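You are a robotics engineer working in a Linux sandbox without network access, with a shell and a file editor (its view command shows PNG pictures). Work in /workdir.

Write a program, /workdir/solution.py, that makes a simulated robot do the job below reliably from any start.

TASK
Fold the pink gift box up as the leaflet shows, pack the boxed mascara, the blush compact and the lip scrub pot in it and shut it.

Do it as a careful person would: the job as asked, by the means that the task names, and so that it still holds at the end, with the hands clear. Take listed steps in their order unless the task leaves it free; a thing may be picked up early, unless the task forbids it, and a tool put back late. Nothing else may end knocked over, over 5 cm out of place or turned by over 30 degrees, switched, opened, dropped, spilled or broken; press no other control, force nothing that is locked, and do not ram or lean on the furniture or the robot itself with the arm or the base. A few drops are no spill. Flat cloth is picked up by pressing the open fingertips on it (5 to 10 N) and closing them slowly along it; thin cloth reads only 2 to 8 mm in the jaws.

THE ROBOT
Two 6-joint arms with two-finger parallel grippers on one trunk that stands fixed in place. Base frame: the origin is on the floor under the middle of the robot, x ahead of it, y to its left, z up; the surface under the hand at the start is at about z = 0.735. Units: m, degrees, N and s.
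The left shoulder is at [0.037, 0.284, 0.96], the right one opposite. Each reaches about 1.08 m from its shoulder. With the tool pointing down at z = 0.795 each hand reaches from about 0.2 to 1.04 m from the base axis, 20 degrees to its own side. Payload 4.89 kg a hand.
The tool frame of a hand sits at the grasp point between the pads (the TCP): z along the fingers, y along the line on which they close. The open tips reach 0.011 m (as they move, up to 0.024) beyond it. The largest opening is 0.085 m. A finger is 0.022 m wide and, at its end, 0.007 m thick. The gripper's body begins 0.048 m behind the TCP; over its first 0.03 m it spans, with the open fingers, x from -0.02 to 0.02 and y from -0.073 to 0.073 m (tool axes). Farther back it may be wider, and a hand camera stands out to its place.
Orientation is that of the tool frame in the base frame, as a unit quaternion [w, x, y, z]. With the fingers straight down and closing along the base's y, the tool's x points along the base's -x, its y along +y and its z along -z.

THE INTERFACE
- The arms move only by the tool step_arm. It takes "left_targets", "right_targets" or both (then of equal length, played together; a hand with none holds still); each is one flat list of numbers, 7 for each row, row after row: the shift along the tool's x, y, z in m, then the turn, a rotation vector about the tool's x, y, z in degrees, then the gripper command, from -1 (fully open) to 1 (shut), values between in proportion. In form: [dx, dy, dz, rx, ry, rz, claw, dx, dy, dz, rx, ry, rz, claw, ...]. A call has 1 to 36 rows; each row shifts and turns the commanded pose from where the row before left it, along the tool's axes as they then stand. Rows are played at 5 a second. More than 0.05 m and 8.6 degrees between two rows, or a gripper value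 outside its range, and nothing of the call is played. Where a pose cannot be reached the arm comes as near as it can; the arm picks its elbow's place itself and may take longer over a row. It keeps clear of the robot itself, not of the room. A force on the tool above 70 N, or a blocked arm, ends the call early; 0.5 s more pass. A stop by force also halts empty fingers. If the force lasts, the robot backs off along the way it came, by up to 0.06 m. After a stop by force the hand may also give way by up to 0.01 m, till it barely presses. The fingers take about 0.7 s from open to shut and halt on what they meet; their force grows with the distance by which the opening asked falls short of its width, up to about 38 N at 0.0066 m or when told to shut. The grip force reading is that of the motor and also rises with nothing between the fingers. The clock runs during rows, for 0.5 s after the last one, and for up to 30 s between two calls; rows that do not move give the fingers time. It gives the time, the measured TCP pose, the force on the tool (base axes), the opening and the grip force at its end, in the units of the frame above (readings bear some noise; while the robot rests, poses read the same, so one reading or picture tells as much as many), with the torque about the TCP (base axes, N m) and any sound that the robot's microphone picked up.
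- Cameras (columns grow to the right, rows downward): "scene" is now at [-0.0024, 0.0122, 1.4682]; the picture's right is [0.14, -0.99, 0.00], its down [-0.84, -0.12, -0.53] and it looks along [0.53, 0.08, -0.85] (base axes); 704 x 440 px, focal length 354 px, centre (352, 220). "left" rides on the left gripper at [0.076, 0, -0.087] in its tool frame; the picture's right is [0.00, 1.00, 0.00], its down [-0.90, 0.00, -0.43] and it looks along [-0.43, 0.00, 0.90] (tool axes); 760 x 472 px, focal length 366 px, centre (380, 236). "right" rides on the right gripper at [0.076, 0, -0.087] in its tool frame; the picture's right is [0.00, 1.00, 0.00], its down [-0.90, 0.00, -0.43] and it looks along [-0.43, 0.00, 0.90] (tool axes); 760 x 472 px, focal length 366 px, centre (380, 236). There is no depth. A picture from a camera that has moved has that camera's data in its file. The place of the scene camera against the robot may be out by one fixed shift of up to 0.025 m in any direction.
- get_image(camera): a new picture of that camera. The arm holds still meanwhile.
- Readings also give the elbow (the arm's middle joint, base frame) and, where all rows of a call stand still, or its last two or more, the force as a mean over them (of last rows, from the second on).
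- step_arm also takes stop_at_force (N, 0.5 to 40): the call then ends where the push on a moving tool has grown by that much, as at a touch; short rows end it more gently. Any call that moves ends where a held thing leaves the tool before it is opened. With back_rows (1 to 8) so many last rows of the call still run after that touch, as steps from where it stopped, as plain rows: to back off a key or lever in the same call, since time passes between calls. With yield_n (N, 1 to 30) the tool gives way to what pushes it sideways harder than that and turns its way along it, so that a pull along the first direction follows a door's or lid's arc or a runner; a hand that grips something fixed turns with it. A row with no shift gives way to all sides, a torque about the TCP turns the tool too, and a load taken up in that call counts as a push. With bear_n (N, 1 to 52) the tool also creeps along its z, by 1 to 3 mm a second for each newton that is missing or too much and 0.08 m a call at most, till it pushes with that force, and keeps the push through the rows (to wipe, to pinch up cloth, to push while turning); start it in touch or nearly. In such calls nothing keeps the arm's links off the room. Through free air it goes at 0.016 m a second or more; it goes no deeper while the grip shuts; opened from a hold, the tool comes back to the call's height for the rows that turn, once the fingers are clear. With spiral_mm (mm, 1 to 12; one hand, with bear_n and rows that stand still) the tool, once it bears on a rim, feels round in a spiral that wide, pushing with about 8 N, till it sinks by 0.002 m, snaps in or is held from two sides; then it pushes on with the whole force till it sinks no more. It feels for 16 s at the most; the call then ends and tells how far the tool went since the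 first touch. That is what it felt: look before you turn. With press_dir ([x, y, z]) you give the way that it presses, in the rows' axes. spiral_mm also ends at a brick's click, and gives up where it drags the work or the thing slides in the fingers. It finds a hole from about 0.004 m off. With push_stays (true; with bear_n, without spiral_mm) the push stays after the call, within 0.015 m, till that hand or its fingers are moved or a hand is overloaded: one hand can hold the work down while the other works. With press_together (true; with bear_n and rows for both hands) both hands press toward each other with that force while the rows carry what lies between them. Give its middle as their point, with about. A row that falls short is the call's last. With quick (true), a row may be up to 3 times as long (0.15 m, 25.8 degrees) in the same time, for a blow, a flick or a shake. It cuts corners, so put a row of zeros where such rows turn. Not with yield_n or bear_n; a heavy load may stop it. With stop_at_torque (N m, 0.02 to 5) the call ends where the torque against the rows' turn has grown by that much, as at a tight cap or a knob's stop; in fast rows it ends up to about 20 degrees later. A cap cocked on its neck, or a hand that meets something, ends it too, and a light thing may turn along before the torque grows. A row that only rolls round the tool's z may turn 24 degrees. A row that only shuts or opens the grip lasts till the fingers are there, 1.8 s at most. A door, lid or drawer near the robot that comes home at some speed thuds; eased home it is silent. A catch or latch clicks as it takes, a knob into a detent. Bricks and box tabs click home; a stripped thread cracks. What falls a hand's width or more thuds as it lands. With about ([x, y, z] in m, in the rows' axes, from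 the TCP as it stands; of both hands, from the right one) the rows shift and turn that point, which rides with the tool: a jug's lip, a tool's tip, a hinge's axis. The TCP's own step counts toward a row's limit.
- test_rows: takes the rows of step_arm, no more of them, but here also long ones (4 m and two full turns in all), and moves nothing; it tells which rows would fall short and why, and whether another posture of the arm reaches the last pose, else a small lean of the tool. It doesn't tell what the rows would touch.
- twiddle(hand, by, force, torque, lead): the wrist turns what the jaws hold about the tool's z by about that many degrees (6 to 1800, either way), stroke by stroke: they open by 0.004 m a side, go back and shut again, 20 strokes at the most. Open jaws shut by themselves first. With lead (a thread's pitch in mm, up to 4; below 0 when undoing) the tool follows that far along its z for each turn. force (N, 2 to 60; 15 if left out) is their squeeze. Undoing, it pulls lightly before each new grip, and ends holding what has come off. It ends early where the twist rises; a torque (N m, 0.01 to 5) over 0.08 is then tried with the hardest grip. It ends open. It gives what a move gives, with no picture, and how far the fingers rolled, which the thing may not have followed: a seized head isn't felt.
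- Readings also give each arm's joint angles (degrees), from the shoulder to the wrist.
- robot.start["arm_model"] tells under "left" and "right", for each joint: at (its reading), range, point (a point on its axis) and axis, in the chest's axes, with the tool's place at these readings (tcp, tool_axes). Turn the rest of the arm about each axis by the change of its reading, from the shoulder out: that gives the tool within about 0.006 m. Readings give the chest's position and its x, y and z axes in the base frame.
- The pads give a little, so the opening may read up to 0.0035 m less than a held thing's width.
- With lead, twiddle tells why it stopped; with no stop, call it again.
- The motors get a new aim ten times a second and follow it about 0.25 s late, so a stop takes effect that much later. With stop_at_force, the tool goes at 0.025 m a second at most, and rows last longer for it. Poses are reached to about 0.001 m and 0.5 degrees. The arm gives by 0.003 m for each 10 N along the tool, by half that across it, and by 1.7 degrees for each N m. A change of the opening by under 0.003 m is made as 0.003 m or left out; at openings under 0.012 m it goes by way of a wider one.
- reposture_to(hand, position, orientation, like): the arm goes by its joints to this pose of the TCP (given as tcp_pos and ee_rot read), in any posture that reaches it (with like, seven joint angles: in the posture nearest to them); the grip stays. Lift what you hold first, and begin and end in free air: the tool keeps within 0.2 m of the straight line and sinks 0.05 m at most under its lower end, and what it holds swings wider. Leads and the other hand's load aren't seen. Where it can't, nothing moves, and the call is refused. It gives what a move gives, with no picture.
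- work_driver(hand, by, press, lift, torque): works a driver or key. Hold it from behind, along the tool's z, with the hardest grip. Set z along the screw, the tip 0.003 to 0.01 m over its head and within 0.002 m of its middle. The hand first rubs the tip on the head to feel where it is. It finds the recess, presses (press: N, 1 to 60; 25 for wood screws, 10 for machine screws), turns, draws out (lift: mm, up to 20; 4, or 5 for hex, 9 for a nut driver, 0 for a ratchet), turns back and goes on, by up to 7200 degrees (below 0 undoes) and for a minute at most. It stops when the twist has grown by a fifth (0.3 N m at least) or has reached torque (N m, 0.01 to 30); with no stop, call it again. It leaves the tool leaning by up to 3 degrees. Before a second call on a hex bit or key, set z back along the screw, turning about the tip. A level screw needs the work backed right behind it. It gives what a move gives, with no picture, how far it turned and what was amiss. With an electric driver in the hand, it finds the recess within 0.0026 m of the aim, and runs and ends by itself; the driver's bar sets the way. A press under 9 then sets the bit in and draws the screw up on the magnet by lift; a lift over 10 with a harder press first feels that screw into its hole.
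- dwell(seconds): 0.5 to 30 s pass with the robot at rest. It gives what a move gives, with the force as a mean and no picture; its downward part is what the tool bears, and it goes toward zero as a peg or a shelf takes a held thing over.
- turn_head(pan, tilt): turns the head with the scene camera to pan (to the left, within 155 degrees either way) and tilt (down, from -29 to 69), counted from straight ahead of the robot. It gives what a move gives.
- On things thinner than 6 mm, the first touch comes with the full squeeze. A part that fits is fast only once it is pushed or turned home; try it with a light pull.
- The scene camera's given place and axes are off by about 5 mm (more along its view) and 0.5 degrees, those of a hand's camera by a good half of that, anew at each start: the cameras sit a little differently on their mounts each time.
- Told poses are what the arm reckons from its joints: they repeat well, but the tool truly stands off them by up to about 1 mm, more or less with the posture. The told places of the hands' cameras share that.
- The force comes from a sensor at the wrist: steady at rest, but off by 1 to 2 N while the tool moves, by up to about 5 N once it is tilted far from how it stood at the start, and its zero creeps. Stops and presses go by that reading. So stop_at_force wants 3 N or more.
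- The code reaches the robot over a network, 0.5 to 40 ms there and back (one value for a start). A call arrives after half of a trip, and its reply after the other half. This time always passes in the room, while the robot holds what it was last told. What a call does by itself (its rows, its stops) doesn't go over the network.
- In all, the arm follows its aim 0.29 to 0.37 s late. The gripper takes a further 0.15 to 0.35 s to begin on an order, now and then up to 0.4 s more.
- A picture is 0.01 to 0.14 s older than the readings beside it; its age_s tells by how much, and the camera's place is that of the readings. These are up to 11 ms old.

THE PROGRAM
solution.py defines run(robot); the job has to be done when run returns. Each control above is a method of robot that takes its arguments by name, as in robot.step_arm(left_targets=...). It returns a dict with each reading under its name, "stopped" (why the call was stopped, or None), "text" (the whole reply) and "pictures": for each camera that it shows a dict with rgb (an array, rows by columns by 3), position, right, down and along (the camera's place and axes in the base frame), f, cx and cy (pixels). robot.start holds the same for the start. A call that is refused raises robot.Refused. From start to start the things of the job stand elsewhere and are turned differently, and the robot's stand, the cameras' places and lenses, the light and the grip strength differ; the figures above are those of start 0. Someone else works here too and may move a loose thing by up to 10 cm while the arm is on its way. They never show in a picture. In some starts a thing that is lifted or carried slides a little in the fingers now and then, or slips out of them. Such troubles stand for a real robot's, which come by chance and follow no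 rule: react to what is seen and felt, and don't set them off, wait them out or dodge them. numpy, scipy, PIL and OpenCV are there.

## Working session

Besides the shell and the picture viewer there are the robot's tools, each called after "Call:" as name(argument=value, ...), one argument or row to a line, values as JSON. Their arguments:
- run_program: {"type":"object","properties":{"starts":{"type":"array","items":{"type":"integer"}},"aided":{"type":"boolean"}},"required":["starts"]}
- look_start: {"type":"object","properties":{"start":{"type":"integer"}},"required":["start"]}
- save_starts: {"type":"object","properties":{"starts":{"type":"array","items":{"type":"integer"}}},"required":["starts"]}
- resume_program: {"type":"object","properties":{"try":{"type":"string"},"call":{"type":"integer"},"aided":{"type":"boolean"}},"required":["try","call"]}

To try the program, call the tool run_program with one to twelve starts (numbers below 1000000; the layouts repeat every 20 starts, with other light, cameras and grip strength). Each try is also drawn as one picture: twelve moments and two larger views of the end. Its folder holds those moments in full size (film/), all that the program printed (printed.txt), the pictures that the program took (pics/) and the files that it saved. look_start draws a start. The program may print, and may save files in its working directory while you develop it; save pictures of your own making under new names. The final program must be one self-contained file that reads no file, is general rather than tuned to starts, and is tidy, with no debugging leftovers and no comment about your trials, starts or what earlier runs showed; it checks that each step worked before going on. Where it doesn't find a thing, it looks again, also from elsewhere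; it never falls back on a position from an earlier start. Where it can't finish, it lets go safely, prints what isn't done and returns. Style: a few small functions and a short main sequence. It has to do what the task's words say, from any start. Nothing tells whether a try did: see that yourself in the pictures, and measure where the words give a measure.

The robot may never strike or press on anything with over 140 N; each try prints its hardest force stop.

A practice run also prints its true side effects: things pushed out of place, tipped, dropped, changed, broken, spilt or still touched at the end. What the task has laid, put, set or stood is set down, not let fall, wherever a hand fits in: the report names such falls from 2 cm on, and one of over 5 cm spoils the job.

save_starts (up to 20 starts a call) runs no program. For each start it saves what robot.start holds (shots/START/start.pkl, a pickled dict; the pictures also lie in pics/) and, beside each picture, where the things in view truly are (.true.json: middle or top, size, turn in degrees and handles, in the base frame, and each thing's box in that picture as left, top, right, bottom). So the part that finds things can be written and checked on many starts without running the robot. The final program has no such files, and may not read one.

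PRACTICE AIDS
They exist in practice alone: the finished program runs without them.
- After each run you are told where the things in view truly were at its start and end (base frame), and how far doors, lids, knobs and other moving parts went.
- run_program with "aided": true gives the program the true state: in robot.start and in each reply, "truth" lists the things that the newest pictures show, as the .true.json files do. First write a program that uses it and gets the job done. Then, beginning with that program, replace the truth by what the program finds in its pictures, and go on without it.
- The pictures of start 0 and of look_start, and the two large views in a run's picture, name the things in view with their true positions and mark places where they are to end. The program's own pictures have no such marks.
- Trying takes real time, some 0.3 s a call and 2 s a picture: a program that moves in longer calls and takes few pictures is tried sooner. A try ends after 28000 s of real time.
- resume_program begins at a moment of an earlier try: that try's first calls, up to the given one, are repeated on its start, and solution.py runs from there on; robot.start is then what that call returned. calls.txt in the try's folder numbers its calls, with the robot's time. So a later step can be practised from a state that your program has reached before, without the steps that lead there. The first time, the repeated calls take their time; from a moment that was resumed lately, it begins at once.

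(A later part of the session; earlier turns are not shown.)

```bash
cd /workdir; cat src/d_job.py src/e_steps.py
```

```text
# ---------------------------------------------------------------- finding, placing and holding the box

SLIDE_LEFT, SLIDE_RIGHT = Stop(vec(0, 0.2, CARD), attitude(90, (90, 22), (0, 10))), Stop(vec(0, -0.005, CARD), FROM_FRONT)


def above(stop, height=0.11):
    return stop._replace(tip=vec(*stop.tip[:2], height))


def overview(hand, y, heading):
    """A picture from high up, taken in front of the shelf that hangs over the table."""
    low = Stop(vec(0.41, y, 0.25), attitude(heading))
    hand.move(ROOM, low, above(low, 0.42))
    view = hand.view()
    hand.move(ROOM, low)
    return view


class Job:
    """The two hands, the box and what stands round it."""

    def __init__(self, robot):
        self.robot, self.left, self.right = robot, Hand(robot, "left"), Hand(robot, "right")
        self.box, self.around, self.places, self.edge_error = Box(0.45, 0.2, 0), None, {}, 0.0

    def other(self, hand):
        return self.right if hand is self.left else self.left

    def park(self, hand):
        hand.rise(0.16)
        aside = 0.32 if hand is self.left else -0.32
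        hand.move(ROOM, Stop(vec(0.43, self.box.pose[1] + aside, 0.24), UPRIGHT))

    def look(self, hand, stop, *unsure):
        """Update the box from the stop or from higher up; where it is not as expected, search the table for it."""
        box, other = self.box, self.other(hand)
        for searches_left in (2, 1, 0):
            rocked = other.pressing and other.where(box)[1] > 0.12 and "back wall" in box.loose
            box.expect({"base": 6.0 * rocked}, rocked)
            for place in (stop, above(stop, 0.25)):
                with suppress(OutOfReach):
                    hand.move(box, place)
                view = hand.view()
                seen = best_fit(box, view, unsure)
                if agreement(view, seen) > 0.58:
                    box.put(*seen.pose)
                    box.angles.update(seen.angles)
                    return
            if searches_left:
                self.park(other)
                search_box(box, overview(hand, box.pose[1], 180), box.pose[2] + np.arange(-45, 46, 5))
        raise Trouble("the box is not to be seen as it should be")

    def shortfall(self, place, rim, tips):
        """By how much the card or the fingertips would come too near to other things or the table's edge."""
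        rim, tips = Frame(*place).world(rim), Frame(*place).world(tips)
        return max(0, 0.02 - self.around.clearance(rim).min(), self.around.edge - 0.025 - rim[:, 0].min(),
                   0.04 - self.around.clearance(tips).min(), self.around.edge + 0.025 - tips[:, 0].min())

    def clear_places(self, yaw, tips, leftmost):
        """Places with room for the fingertips and for the box to turn to the yaw; the clearest and nearest first."""
        pose, rim = self.box.pose, self.box.rim()
        yaws = np.linspace(pose[2], pose[2] + wrap(yaw - pose[2]), 1 + int(np.ceil(abs(wrap(yaw - pose[2])) / 10)))

        def cost(place):
            lack = max(self.shortfall((*place, turned), rim, tips) for turned in yaws) - 0.006 * (place == tuple(pose[:2]))
            return np.hypot(*place - pose[:2]) + 15 * max(lack, 0) if lack < 0.02 and place[1] < leftmost else np.inf
        places = [tuple(pose[:2])] + [(x, y) for x in np.arange(0.33, 0.6, 0.01) for y in np.arange(-0.06, leftmost, 0.02)]
        return [place for price, place in sorted((cost(place), place) for place in places) if price < np.inf]

    def room_for(self, paths):
        """The best place for the box at which the hands can follow their paths, or None if it lies there."""
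        tips, too_near = [stop.tip for path in paths.values() for stop in path if stop.tip[2] < 0.06], {}
        yaw = self.box.pose[2]
        for x, y in self.clear_places(yaw, tips, 0.295):
            here = (x, y) == tuple(self.box.pose[:2])
            spare = 0.004 if here else 0.009
            if x > too_near.get(y, 0) and in_reach(Frame(x - spare, y + spare, yaw), paths):
                return None if here else Frame(x, y, yaw)
            too_near[y] = max(x, too_near.get(y, 0))
        raise Trouble("there is no room to work on the box")

    def hold(self, hand, grip, force):
        hand.rise()
        hand.move(self.box, above(grip), above(grip, grip.tip[2] + 0.009))
        hand.press(self.box, -Z, force)
        if hand.where(self.box)[2] < grip.tip[2] - 0.008:
            raise Trouble("the box is not under the fingertip")

    def lift_hands(self):
        for hand in sorted((self.left, self.right), key=lambda hand: -hand.tip[2]):
            hand.rise()

    def bring(self, stops):
        """Lift the hands and bring them to their stops, first the one that makes way for the other."""
        def advance(hand):
            return (self.box.world(stops[hand].tip) - hand.tip)[1] * (1 if hand is self.right else -1)
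        self.lift_hands()
        for hand in sorted(stops, key=advance):
            hand.move(self.box, stops[hand])

    def slide(self, goal, grips):
        """Press on the card with both hands and slide it to the goal; they go further, as the card lags."""
        box, way = self.box, vec(*(goal.pose - self.box.pose)[:2], wrap(goal.pose[2] - self.box.pose[2]))
        self.bring({hand: above(grip) for hand, grip in grips.items()})
        for hand, grip in grips.items():
            self.hold(hand, grip, 10)
        length = np.hypot(*way[:2])
        lead = way * (*[1.1 + 0.003 / max(length, 0.003)] * 2, 1.1)
        count = min(int(max(length / 0.005, abs(way[2]) / 1.5)) + 2, 30)
        frames = [Frame(*box.pose + share * lead) for share in np.clip(np.arange(-2, count + 3) / count, 0, 1)]
        paths = {hand: [Stop(ROOM.local(frame.world(box.local(hand.tip))), frame.axes @ box.axes.T @ hand.axes) for frame in frames]
                 for hand in grips}
        box.put(*goal.pose)
        move_together(ROOM, paths, bear_n=10)
        self.lift_hands()

    def secure(self, holder, grip, path, force=35):
        """Have the box held at the grip, at a place where the other hand can follow the path, and seen by it."""
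        worker = self.other(holder)
        for _ in range(7):
            held = holder.pressing and np.linalg.norm(holder.where(self.box) - grip.tip) < 0.012
            if not held:
                self.bring({holder: above(grip), worker: path[0]})
            self.look(worker, path[0])
            goal = self.room_for({holder: [above(grip), grip], worker: path})
            if goal:
                self.slide(goal, {self.left: SLIDE_LEFT, self.right: SLIDE_RIGHT})
            elif held and np.linalg.norm(holder.where(self.box) - grip.tip) < 0.012:
                return
            else:
                self.hold(holder, grip, force)
        raise Trouble("the box could not be held in place")


def survey(job):
    """Find the blank, learn each camera's mount from it and map what stands round it."""
    for hand in (job.left, job.right):
        hand.move(ROOM, Stop(vec(0.41, hand.tip[1], hand.tip[2] - TABLE)))
    views = [overview(job.right, -0.19, 90), overview(job.right, -0.22, 180)]
    for y in (0.28, 0.1, 0.45):
        views.append(overview(job.left, y, 180))
        job.box.put(0.45, y, 0)
        if search_box(job.box, views[-1], range(0, 360, 5)) > 0.6:
            break
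    else:
        raise Trouble("the flat box was not found")
    fit_box(job.box, views[-1:])
    for hand in (job.left, job.right):
        job.park(job.other(hand))
        views += calibrate(job, hand)
    job.around = Surroundings(views)
    job.places = {item.name: job.around.tray for item in ITEMS}


def calibrate(job, hand):
    """Look at the flat blank from several sides and fit the camera's mount to all of these views."""
    for _ in range(3):
        centre, views = Frame(min(job.box.pose[0], 0.46), job.box.pose[1]), []
        for x, y, z, heading in ((0, -0.1, 0.22, 180), (0, -0.03, 0.19, 270), (0, 0.05, 0.13, 180), (0, 0.03, 0.19, 90), (0, 0, 0.26, 180)):
            hand.move(centre, Stop(vec(x, y, z), attitude(heading)))
            views.append(hand.view())
        fit_box(job.box, views, hand.camera)
        if min(agreement(view, job.box) for view in views) > 0.75:
            return views
        hand.camera.mount = np.zeros(6)
        search_box(job.box, views[-1], job.box.pose[2] + np.arange(-45, 46, 5))
    raise Trouble("the pictures of the flat box do not agree")


def turning_grips(job, goal):
    """Two small panels far apart, as the blank only turns with fingertips that press near its corners."""
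    box, turn = job.box, wrap(goal.pose[2] - job.box.pose[2])
    spots = [part.outline.mean(axis=0) + Z * CARD for name, part in PANELS.items() if name.endswith(("ear", "wing"))]
    ends, unturn = (box, Frame(*goal.pose + (0, 0, 0.1 * turn))), rotation(Z, -box.pose[2] - turn / 2)
    for left, right in sorted(permutations(spots, 2), key=lambda pair: -np.linalg.norm(pair[0] - pair[1])):
        grips = {job.left: Stop(left, unturn @ FROM_BACK), job.right: Stop(right, unturn @ FROM_FRONT)}
        apart = all((end.axes @ (left - right))[1] > 0.1 for end in ends)
        if apart and all(end.world([left, right])[:, 0].min() > job.around.edge + 0.02 for end in ends):
            if all(in_reach(end, {hand: [above(grip), grip, above(grip)] for hand, grip in grips.items()}) for end in ends):
                return grips
    return None


def turn_blank(job):
    """Turn the blank in steps until its lid lies to the left."""
    for _ in range(20):
        yaw = wrap(job.box.pose[2] - 80) + 80
        if abs(yaw) < 3:
            return
        turned = yaw - np.clip(yaw, -26, 26)
        for place in job.clear_places(turned, [0 * X], 0.435)[:12]:
            goal = Frame(*place, turned if place == tuple(job.box.pose[:2]) else yaw)
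            grips = turning_grips(job, goal)
            if grips:
                break
        else:
            raise Trouble("there is no room to turn the blank")
        job.slide(goal, grips)
        job.park(job.right)
        job.look(job.left, Stop(vec(0, 0.03, 0.24), job.box.axes.T @ UPRIGHT))
    raise Trouble("the blank could not be turned")


# ---------------------------------------------------------------- folding

ON_BASE, ON_BASE_ASIDE = Stop(vec(0, 0.02, CARD), FROM_BACK), Stop(vec(0, 0.048, CARD), attitude(180, (90, 35)))
ON_LID, ON_LID_ASIDE = Stop(vec(0, 0.2, CARD), FROM_BACK), Stop(vec(0, 0.2, CARD), attitude(180, (90, 25), (0, 8)))
ON_LID_FROM_FRONT = Stop(vec(0, 0.165, CARD), FROM_FRONT)
ON_WALL = Stop(vec(0, -0.066, 0.053), attitude(-90, (-90, 12)))

SEE_BASE, SEE_LID = Stop(vec(0, -0.09, 0.14), FROM_FRONT), Stop(vec(0, 0.07, 0.14), FROM_FRONT)
SEE_FRONT, SEE_FLAP = Stop(vec(0.01, -0.11, 0.16), UPRIGHT), Stop(vec(0.02, 0.3, 0.16), attitude(180, (90, 20)))
FLAP_END = 135
SEE_BOX = Stop(vec(0.02, 0.04, 0.22), UPRIGHT)


def until(job, what, done, attempt, tries=4):
    """Repeat an attempt, backing off after any trouble, until the check passes."""
    for _ in range(tries):
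        try:
            attempt()
            if done():
                return
        except Trouble as trouble:
            print(f"{what}: {trouble}")
            with suppress(Trouble):
                job.lift_hands()
    raise Trouble(f"{what} did not work")


def pry(hand, box, hinge, out, length, axes):
    """Push on the edge of a flat panel and lift it by friction; tell how much further out it was felt than seen."""
    edge = hinge + out * (length + 0.0115)
    hand.move(box, Stop(edge + 0.1 * Z, axes), Stop(edge + 0.008 * Z))
    if not hand.move(box, Stop(edge - 0.003 * Z), step=0.0007, stop_at_force=3):
        raise Trouble("the table was not felt beside the card")
    hand.shift(box, -0.004 * out - 0.0003 * Z, step=0.001)

    def on_edge():
        return np.linalg.norm(hand.where(box) - hinge - 0.0065 * out) > length - 0.008
    for _ in range(3):
        hand.press(box, -out, 13, np.zeros((3, 3)))
        if hand.force(box) @ out > 8.5 or not on_edge():
            break
    error = (hand.where(box) - hinge) @ out - length - 0.003
    for angle in range(0, 48, 12):
        if on_edge():
            arc = [length * swing(out, Z, angle + 3 * k) for k in range(5)]
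            hand.press(box, -swing(out, Z, angle + 4), 13, np.diff(arc, axis=0))
    hand.back_off(box, 0.025 * out, 0.006)
    hand.rise()
    return np.clip(error, -0.003, 0.003)


Fold = namedtuple("Fold", "approach lift deep push back")


def over_fold_path(part, axes, aside, radius, end, force=0):
    """The fingertip's way from under a raised edge to a deep fold, the push that it gives there and its way out."""
    scale, floor = part.length / 0.0495, girth(axes, Z) + 0.001

    def at(out, up, share=1):
        return Stop(part.hinge + part.out * out + Z * (floor + up) + aside * share, axes)

    def on(angle):
        c, s = cos_sin(angle)
        return at(radius * c + 0.0015 * s + 0.0065, radius * s - 0.0015 * c + 0.0005)
    approach = [at(part.length + 0.02, 0.09, 0), at(part.length + 0.02, 0.03, 0), at(part.length + 0.016, 0, 0)]
    lift = [at(0.0125 + out * scale, up * scale, share) for out, up, share in
            ((0.045, 0.001, 0), (0.038, 0.016, 0), (0.025, 0.027, 0.5), (0.008, 0.03, 1), (0, 0.03, 1))]
    back = [on(angle) for angle in (end - 25, 105, 85, 70)] + [at(0.03, 0.04)]
    return Fold(approach, lift + [on(110), on(125)], [on(angle) for angle in np.linspace(125, end, 4)], force * swing(part.out, Z, 235), back)


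def over_fold(hand, box, path):
    """Fold a panel far beyond upright and hold it there, so that it springs back to stand."""
    hand.move(box, *path.approach, step=0.02)
    hand.move(box, *path.lift, step=0.005)
    hand.move(box, *path.deep, step=0.002)
    force = np.linalg.norm(path.push)
    if force:
        hand.press(box, path.push / force, force)
    hand.wait(8)
    hand.move(box, *path.back, step=0.006)
    hand.rise()


def lift_edge(job, holder, grip, see, name, axes, path=()):
    """Pry a flat panel up far enough for a fingertip to get under its edge."""
    box, worker, part = job.box, job.other(holder), PANELS[name]
    hinge, length = (vec(0, -0.119, 0), 0.052) if name == "inner wall" else (part.hinge, part.length)
    beside = Stop(hinge + part.out * (length + 0.015), axes)
    path = [see, above(beside), beside, *path]

    def attempt():
        job.secure(holder, grip, path)
        job.edge_error = pry(worker, box, hinge, part.out, length, axes)
        box.expect({"wall top": 12, name: 14} if name == "inner wall" else {name: 25})
        job.look(worker, see, name)
    until(job, f"lifting the {name}", lambda: box.angles[name] + box.angles[part.parent] > 15, attempt)


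def stand_up(job, holder, grip, see, name, path, expected, least):
    """Over-fold a lifted panel until it stands at no less than the least angle."""
    box, worker = job.box, job.other(holder)

    def attempt():
        if box.angles[name] < 12:
            lift_edge(job, holder, grip, see, name, path.approach[0].axes)
< truncated lines 313-346 >
... *approach, *sweep[::2]], force)
        hand.move(box, *approach, step=0.025)
        hand.move(box, *sweep, step=0.008)
        hand.wait(7)
        hand.move(box, *back, step=0.015)
        box.expect({name: 88})
        job.look(hand, see, name)
    until(job, f"folding the {name}", lambda: box.angles[name] > 75, attempt)


def fold_ears(job):
    for sx, sy in ((1, -1), (-1, -1), (-1, 1), (1, 1)):
        fold_ear(job, sx, sy)


def square_side(job, sx):
    """Push a side upright, as the front wall only rolls over ears that stand square."""
    axes = attitude(180, (-90, 20))
    outside_wall = Stop(vec(sx * 0.112, -0.02, 0.036), axes)
    job.secure(job.left, ON_BASE_ASIDE, [SEE_FRONT, outside_wall])
    job.right.move(job.box, above(outside_wall), outside_wall, step=0.025)
    job.right.move(job.box, Stop(vec(sx * 0.0955, -0.02, 0.036)), step=0.003)
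    job.right.move(job.box, outside_wall, step=0.004)
    job.right.rise()


def wall_stops(*keys):
    return [Stop(vec(0, y, z), attitude(180, (-90, lean)), opening) for y, z, lean, opening in keys]


# The ways that raise the front wall (from flat, or after it sprang back), roll it over the ears and squeeze it.
RAISE = wall_stops((-0.19, 0.035, 20, 0), (-0.188, 0.0035, 20, 0), (-0.174, 0.0035, 20, 0), (-0.1645, 0.019, 20, 0),
                   (-0.151, 0.038, 20, 0), (-0.13, 0.062, 25, 0), (-0.101, 0.079, 30, 0.01), (-0.0723, 0.0735, 35, 0.03))
STRADDLE = wall_stops((-0.1, 0.053, 35, 0.07), (-0.04, 0.058, 35, 0.07))
ROLL = wall_stops((-0.053, 0.0576, 35, 0.04), (-0.0493, 0.041, 28, 0.044), (-0.049, 0.0326, 20, 0.042), (-0.051, 0.0245, 12, 0.037))
SQUEEZE = wall_stops((-0.0535, 0.017, 8, 0.031), (-0.056, 0.011, 3, 0.025), (-0.059, 0.0135, 3, 0.004), (-0.061, 0.015, 5, 0),
                     (-0.0625, 0.016, 5, 0), (-0.0625, 0.016, 5, 0), (-0.062, 0.014, 0, 0), (-0.062, 0.014, 0, 0.0075))


def follow_wall(hand, frame, stops):
    """Follow a way along the front wall unless it jams, then drag the inner wall down until its tabs click."""
    hand.move(frame, above(stops[0]), stops[0], step=0.02)
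    for stop in stops[1:]:
        for _ in range(3):
            with suppress(Slipped):
                hand.move(frame, stop, step=0.004, turn=2)
                break
        if np.linalg.norm(hand.force(frame)) > 28:
            raise Trouble("the front wall jams")
    for force in (15, 25, 35, 45):
        if "click" not in hand.heard and hand.where(frame)[2] > 0.007:
            with suppress(Slipped):
                hand.press(frame, -Z, force, stay=False)


def roll_wall(job):
    box, hand = job.box, job.right
    for sx, name in ((1, "right side"), (-1, "left side")):
        if box.angles[name] < 87:
            square_side(job, sx)
    if box.angles["wall top"] + box.angles["inner wall"] < 15:
        lift_edge(job, job.left, ON_BASE_ASIDE, SEE_FRONT, "inner wall", UPRIGHT, RAISE)
    job.secure(job.left, ON_BASE_ASIDE, [SEE_FRONT, *RAISE, *ROLL, *SQUEEZE])
    wall, felt = box.angles["front wall"], Frame(*box.world(-job.edge_error * Y)[:2], box.pose[2])
    try:
        follow_wall(hand, felt, (RAISE + ROLL if wall < 30 else STRADDLE + ROLL if wall < 70 else []) + SQUEEZE)
    finally:
        hand.let_go(0.035)
        box.expect({"front wall": 89, "wall top": 78, "inner wall": 101})
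        job.look(hand, SEE_FRONT, "front wall")
        if box.angles["front wall"] < 70:
            box.expect({"wall top": 45, "inner wall": 55})
    if box.angles["front wall"] >= 70:
        job.hold(hand, Stop(vec(0, -0.061, 0.053), UPRIGHT), 5)
        hand.press(box, -Z, 25, np.zeros((10, 3)))
        hand.rise()


def fold_front_wall(job):
    job.right.heard = ""
    until(job, "locking the front wall", lambda: job.right.heard.count("click") > 1, lambda: roll_wall(job))
    square = ("front wall", "wall top", "inner wall", "left side", "right side", "left front ear", "right front ear")
    job.box.expect(dict.fromkeys(square, 90.0), loose=False)


def flap_grip(wall, flap, opening=0.0, along=0.026):
    """The fingers on the flap's faces, with the back wall and flap at the given angles."""
    tip = vec(0, 0.0666, CARD / 2) + 0.1724 * swing(Y, Z, wall) + along * swing(Y, Z, wall + flap)
    return Stop(tip, attitude(180, (-90, wall + flap - 90)), opening)


def pinch(hand, box, grip):
    hand.move(box, grip._replace(opening=0.015), grip, grip, grip, grip)
    if not 0.001 < hand.read("gripper_width") < 0.006:
        hand.move(box, grip._replace(opening=0.03))
        raise Trouble("the flap is not between the fingers")


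def fold_back_wall(job):
    """Raise the back wall by the flap, then lay the lid down again to fold its wings and flap on the table."""
    box, hand = job.box, job.left
    lift_edge(job, job.right, ON_LID_FROM_FRONT, SEE_FLAP, "flap", UPRIGHT)
    approach = [Stop(vec(0, y, z), attitude(180, (90, 55)), 0.03) for y, z in ((0.285, 0.1), (0.285, 0.021), (0.258, 0.021))]
    up = [flap_grip(*angles) for angles in ((20, 25), (33, 20), (45, 15), (58, 10), (70, 5), (84, 3), (97, 0))]
    down = [flap_grip(*angles) for angles in ((80, 5), (65, 10), (50, 15), (35, 20), (20, 30), (10, 35), (0, 40))]

    def attempt():
        job.secure(job.right, ON_WALL, [SEE_FLAP, *approach, *up], 25)
        hand.move(box, *approach, step=0.012)
        pinch(hand, box, flap_grip(1, 34))
        hand.move(box, *up, step=0.012)
        hand.wait(2)
        hand.move(box, *down, step=0.012)
        hand.wait(3)
        box.expect({"back wall": 5, "lid": 0, "flap": 18})
        job.right.rise()
        job.hold(job.right, ON_LID_FROM_FRONT, 35)
        hand.move(box, *[flap_grip(0, 45, 0.02)] * 3, flap_grip(0, 45, 0.02, 0.06), step=0.012)
        hand.rise()
    until(job, "raising the back wall", lambda: True, attempt)


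def fold_lid_parts(job):
    path = over_fold_path(PANELS["flap"], UPRIGHT, 0 * X, 0.026, FLAP_END)
    stand_up(job, job.right, ON_LID_FROM_FRONT, SEE_FLAP, "flap", path, {"flap": 77}, 63)
    job.right.rise()
    job.right.move(job.box, SEE_LID)
    for name in ("left wing", "right wing"):
        path = over_fold_path(PANELS[name], FROM_FRONT, -0.01 * Y, 0.026, 172)
        stand_up(job, job.left, ON_LID, SEE_LID, name, path, {name: 98}, 90)


def lid_stop(wall, lid, lean, along=0.1, gap=0.0):
    """The fingertip on the lid's outer face, with the back wall and lid at the given angles."""
    axes, normal = attitude(180, (90, lean)), swing(Y, Z, wall + lid - 90)
    on_lid = vec(0, 0.0666, CARD / 2) + 0.049 * swing(Y, Z, wall) + along * swing(Y, Z, wall + lid)
    return Stop(on_lid + normal * (CARD / 2 + girth(axes, normal) + gap), axes)


LID_UP = [lid_stop(*key) for key in ((20, 0, 50, 0.108), (35, 0, 50, 0.108), (60, 0, 40, 0.105), (90, 0, 35, 0.105), (90, 10, 35))]
LID_OVER = [lid_stop(90, 25, 35), lid_stop(90, 40, 40)]
LID_IN = [lid_stop(90, lid, 40) for lid in np.linspace(41, 81, 60)]


def stand_back_wall(job):
    """Lift the lid by its flap, get a fingertip under it and push the back wall up."""
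    box, hand = job.box, job.left
    under = [Stop(vec(0, y, z), attitude(180, (90, lean))) for y, z, lean in ((0.27, 0.13, 20), (0.27, 0.05, 50), (0.25, 0.012, 50), (0.225, 0.012, 50))]
    lifts = [flap_grip(wall, flap, 0, 0.018) for wall, flap in ((10, 85), (20, 85), (30, 85), (42, 85))]

    def attempt():
        job.secure(job.right, ON_WALL, [SEE_FLAP, *lifts, *under, *LID_UP, *LID_OVER, LID_IN[-1]], 25)
        hand.move(box, flap_grip(0, 88, 0.03, 0.08), flap_grip(0, 88, 0.03, 0.018), step=0.02)
        pinch(hand, box, flap_grip(0, 88, 0, 0.018))
        hand.move(box, *lifts, step=0.008)
        hand.wait(3)
        hand.move(box, *[flap_grip(wall, 90, 0, 0.018) for wall in (30, 22, 14)], step=0.008)
        hand.move(box, *[flap_grip(14, 90, 0.02, 0.018)] * 3, flap_grip(14, 90, 0.02, 0.06), step=0.01)
        hand.move(box, *under, step=0.015)
        hand.move(box, *LID_UP, step=0.008)
        hand.wait(5)
        hand.move(box, *[lid_stop(wall, 0, 45, 0.105) for wall in (80, 65, 50, 40)], Stop(vec(0, 0.27, 0.1)), step=0.012)
        job.park(hand)
        job.right.rise(0.2)
        box.expect({"back wall": 45, "lid": 1})
        job.look(job.right, SEE_BOX, "back wall")
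    until(job, "standing the back wall", lambda: box.angles["back wall"] > 35, attempt)


# ---------------------------------------------------------------- packing

def locate(job, item):
    """Look for an item where it was last, then over the tray, the box and the table between them."""
    hand, tray, box = job.right, job.around.tray, job.box
    allowed = outside(job.around.leaflet.local(PLAN), LEAFLET + (0.005, 0.06)) > 0
    spots = [job.places[item.name].origin, tray.origin, box.origin, (tray.origin + box.origin) / 2, tray.origin - 0.15 * Y]
    for spot, height in zip(spots, (0.2, 0.26, 0.26, 0.26, 0.26)):
        hand.move(ROOM, Stop(vec(np.clip(spot[0] + 0.02, 0.37, 0.45 if height > 0.22 else 0.7), spot[1], height), UPRIGHT))
        view = hand.view()
        for other in ITEMS:
            place = find_item(other, view, allowed)
            job.places[other.name] = place or job.places[other.name]
            if other is item:
                found = place
        if found:
            return found
    raise Trouble(f"the {item.name} was not found")


def is_packed(box, item, place):
    """Whether the item lies in the box, out of the way of the wings and flap."""
    ends = box.local(place.world(vec((1, 1, 0), (1, -1, 0), (-1, 1, 0), (-1, -1, 0)) * (*(item.half - item.corner), 0)))
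    return np.all(outside(ends - 0.005 * Y, vec(0.071, 0.055)) < -item.corner)


def grasps(job, item, place):
    """Ways to take the item, best first: its frame, turned as the fingers meet it, and their lean."""
    width = item.half[1] + 0.012
    pads = vec(*[(x, y, 0) for x in (-0.011, 0, 0.011) for y in (-width, width)])

    def cost(way):
        frame, lean = way
        tips = frame.world(pads)
        gaps = [outside(job.places[other.name].local(tips), other.half, other.corner) for other in ITEMS if other is not item]
        gaps += [abs(outside(job.around.tray.local(tips), TRAY)), abs(outside(job.box.local(tips), vec(0.084, 0.063))) - 0.01]
        return 10000 * max(0, 0.014 - np.min(gaps)) + abs(wrap(frame.pose[2] - 200)) + 10 * abs(lean)
    yaws = range(0, 360, 15) if item.corner else (place.pose[2], place.pose[2] + 180)
    return sorted([(Frame(*place.pose[:2], yaw), lean) for yaw in yaws for lean in (0, 12, -12, 22, -22)], key=cost)


def carry(job, item, place):
    """Take the item with a light grip and set it down on the floor of the box."""
    hand, goal = job.right, Frame(*job.box.world((*item.goal, 0))[:2], job.box.pose[2] + item.heading)
    width = 2 * item.half[1]
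    for frame, lean in grasps(job, item, place):
        axes = attitude(0, (0, lean))
        grip = Stop(Z * (0.011 + girth(axes, Z) / 2), axes, width + 0.014)
        if all(in_reach(end, {hand: [above(grip), grip, above(grip)]}) for end in (frame, goal)):
            break
    else:
        raise Trouble(f"the {item.name} is out of reach")
    hand.move(frame, above(grip), above(grip, 0.04))
    if hand.move(frame, grip, step=0.004, stop_at_force=4):
        raise Trouble(f"the fingers met something over the {item.name}")
    try:
        for short in (0.003, 0.006):
            hand.grip(width - short)
            if hand.read("grasp_force") > 10:
                break
        else:
            raise Trouble(f"the {item.name} is not between the fingers")
        grip = grip._replace(opening=hand.opening)
        hand.move(frame, above(grip, 0.085), step=0.015)
        hand.move(goal, above(grip, 0.085), step=0.02)
        hand.move(goal, above(grip, 0.032), step=0.012)
        hand.move(goal, above(grip, grip.tip[2] - 0.005), step=0.001, stop_at_force=3)
        job.places[item.name] = goal
    finally:
        hand.let_go(width + 0.007)
        hand.rise(0.15)


def pack(job):
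    for item in ITEMS:
        def attempt():
            job.look(job.right, SEE_BOX)
            place = locate(job, item)
            if not is_packed(job.box, item, place):
                carry(job, item, place)
        until(job, f"packing the {item.name}", lambda: is_packed(job.box, item, locate(job, item)), attempt, 5)


# ---------------------------------------------------------------- shutting

def tuck_flap(job):
    """Bring the lid over while the right finger holds the box and guides the flap in; it rocks so that the flap can't stick."""
    box, left, right = job.box, job.left, job.right
    job.look(right, above(ON_WALL, 0.13))
    job.hold(right, ON_WALL, 25)
    left.move(box, Stop(vec(0, 0.27, 0.22), LID_UP[1].axes))
    left.move(box, Stop(vec(0, 0.27, 0.1)), lid_stop(35, 0, 50, 0.108), step=0.02)
    rocking = [Stop(box.local(right.tip), rotation(Y, 12 * cos_sin(24 * row)[1]) @ ON_WALL.axes) for row in range(1, 31)]
    if left.move(box, *LID_UP[2:], *LID_OVER, step=0.005, stop_at_force=14) or any(
            move_together(box, {left: half, right: rocking}, stop_at_force=20) for half in (LID_IN[:30], LID_IN[30:])):
        left.move(box, *LID_OVER[::-1], *LID_UP[:0:-1], Stop(vec(0, 0.27, 0.1)), step=0.015)
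        raise Trouble("the flap does not go in")


def close_lid(job):
    """Tuck the flap in, press the lid home against the right finger and see whether it stays down."""
    box, left, right = job.box, job.left, job.right
    tuck_flap(job)
    right.back_off(box, 0.009 * Z, 0.003)
    backstop = attitude(-90, (-90, 25))
    right.move(box, Stop(vec(0, -0.088, 0.06), backstop), Stop(vec(0, -0.088, 0.035)), Stop(vec(0, -0.079, 0.035)), step=0.01)
    left.press(box, -Z, 8, np.zeros((14, 3)))
    left.press(box, -Z, 8, [-0.001 * Y] * 12)
    left.wait(8)
    left.back_off(box, 0.012 * Z, 0.001)
    right.shift(box, vec(0, -0.03, 0.03))
    left.shift(box, vec(0, 0.04, 0.06), step=0.01)
    job.park(left)
    box.expect({"back wall": 88, "lid": 90, "flap": 88, "left wing": 95, "right wing": 95})
    right.rise(0.2)
    job.look(right, SEE_BOX, "back wall", "lid")


def shut(job):
    angles = job.box.angles
    until(job, "shutting the lid", lambda: angles["back wall"] + angles["lid"] > 170, lambda: close_lid(job), 2)


STEPS = (("finding the box", survey), ("turning the blank", turn_blank), ("the sides", fold_sides), ("the ears", fold_ears),
         ("the front wall", fold_front_wall), ("the back wall", fold_back_wall), ("the wings and flap", fold_lid_parts),
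         ("standing the lid up", stand_back_wall), ("packing", pack), ("shutting the lid", shut))


def run(robot):
    job = Job(robot)
    for number, (_, step) in enumerate(STEPS):
        try:
            step(job)
        except (Trouble, robot.Refused) as trouble:
            print(f"Stopped: {trouble}. Not done: {', '.join(name for name, _ in STEPS[number:])}.")
            break
    for hand in (job.left, job.right):
        with suppress(Trouble, robot.Refused):
            hand.rise(0.16)
```

```bash
cd /workdir; sed -n 100,150p src/e_steps.py
```

```text
def stand_up(job, holder, grip, see, name, path, expected, least):
    """Over-fold a lifted panel until it stands at no less than the least angle."""
    box, worker = job.box, job.other(holder)

    def attempt():
        if box.angles[name] < 12:
            lift_edge(job, holder, grip, see, name, path.approach[0].axes)
        job.secure(holder, grip, [see, *path.approach, *path.deep])
        over_fold(worker, box, path)
        box.expect(expected)
        job.look(worker, see, name)
    until(job, f"folding the {name}", lambda: box.angles[name] > least, attempt)


def fold_sides(job):
    for side in ("left", "right"):
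        name = f"{side} side"
        path = over_fold_path(PANELS[name], FROM_FRONT, -0.03 * Y, 0.03, 165, 22)
        expected = {name: 89, f"{side} front ear": -22, f"{side} back ear": -22}
        stand_up(job, job.left, ON_BASE, SEE_BASE, name, path, expected, 83)


def ear_stop(sx, sy, angle, gap=0.0, up=0.0):
    """The fingertip low behind an ear that stands at an angle."""
    c, s = cos_sin(angle)
    along, normal = vec(-sx * s, sy * c, 0), vec(sx * c, sy * s, 0)
    heading, lean = (180, 25) if sy < 0 else (270 - sx * (90 - max(angle, 0)), 9 * max(s, 0))
    axes = attitude(heading, (90 * sy, lean), (0, sx * min(0, 14 * c)))
    height = 0.007 + up + girth(axes, Z) + np.interp(angle, [0, 45, 90, 150], [0, 0.003, 0.002, 0])
    return Stop(vec(sx * 0.084, sy * 0.0633, height) + 0.044 * along + normal * (0.0015 + girth(axes, normal) + gap), axes)


def fold_ear(job, sx, sy):
    box, hand, name = job.box, job.right, f"{'left' if sx < 0 else 'right'} {'front' if sy < 0 else 'back'} ear"
    grip, force, see = (ON_BASE, 35, SEE_BASE) if sy < 0 else (ON_LID_ASIDE, 25, Stop(vec(0, 0, 0.14), FROM_FRONT))
    approach = [ear_stop(sx, sy, -42, 0.008, 0.08), ear_stop(sx, sy, -42, 0.008)]
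    sweep = [ear_stop(sx, sy, angle) for angle in np.linspace(-28, 154, 17)]
    back = [ear_stop(sx, sy, angle) for angle in (134, 114, 94, 74)] + [ear_stop(sx, sy, 74, 0.004, 0.07)]

    def attempt():
        job.secure(job.left, grip, [see, *approach, *sweep[::2]], force)
        hand.move(box, *approach, step=0.025)
        hand.move(box, *sweep, step=0.008)
        hand.wait(7)
        hand.move(box, *back, step=0.015)
        box.expect({name: 88})
        job.look(hand, see, name)
    until(job, f"folding the {name}", lambda: box.angles[name] > 75, attempt)
```

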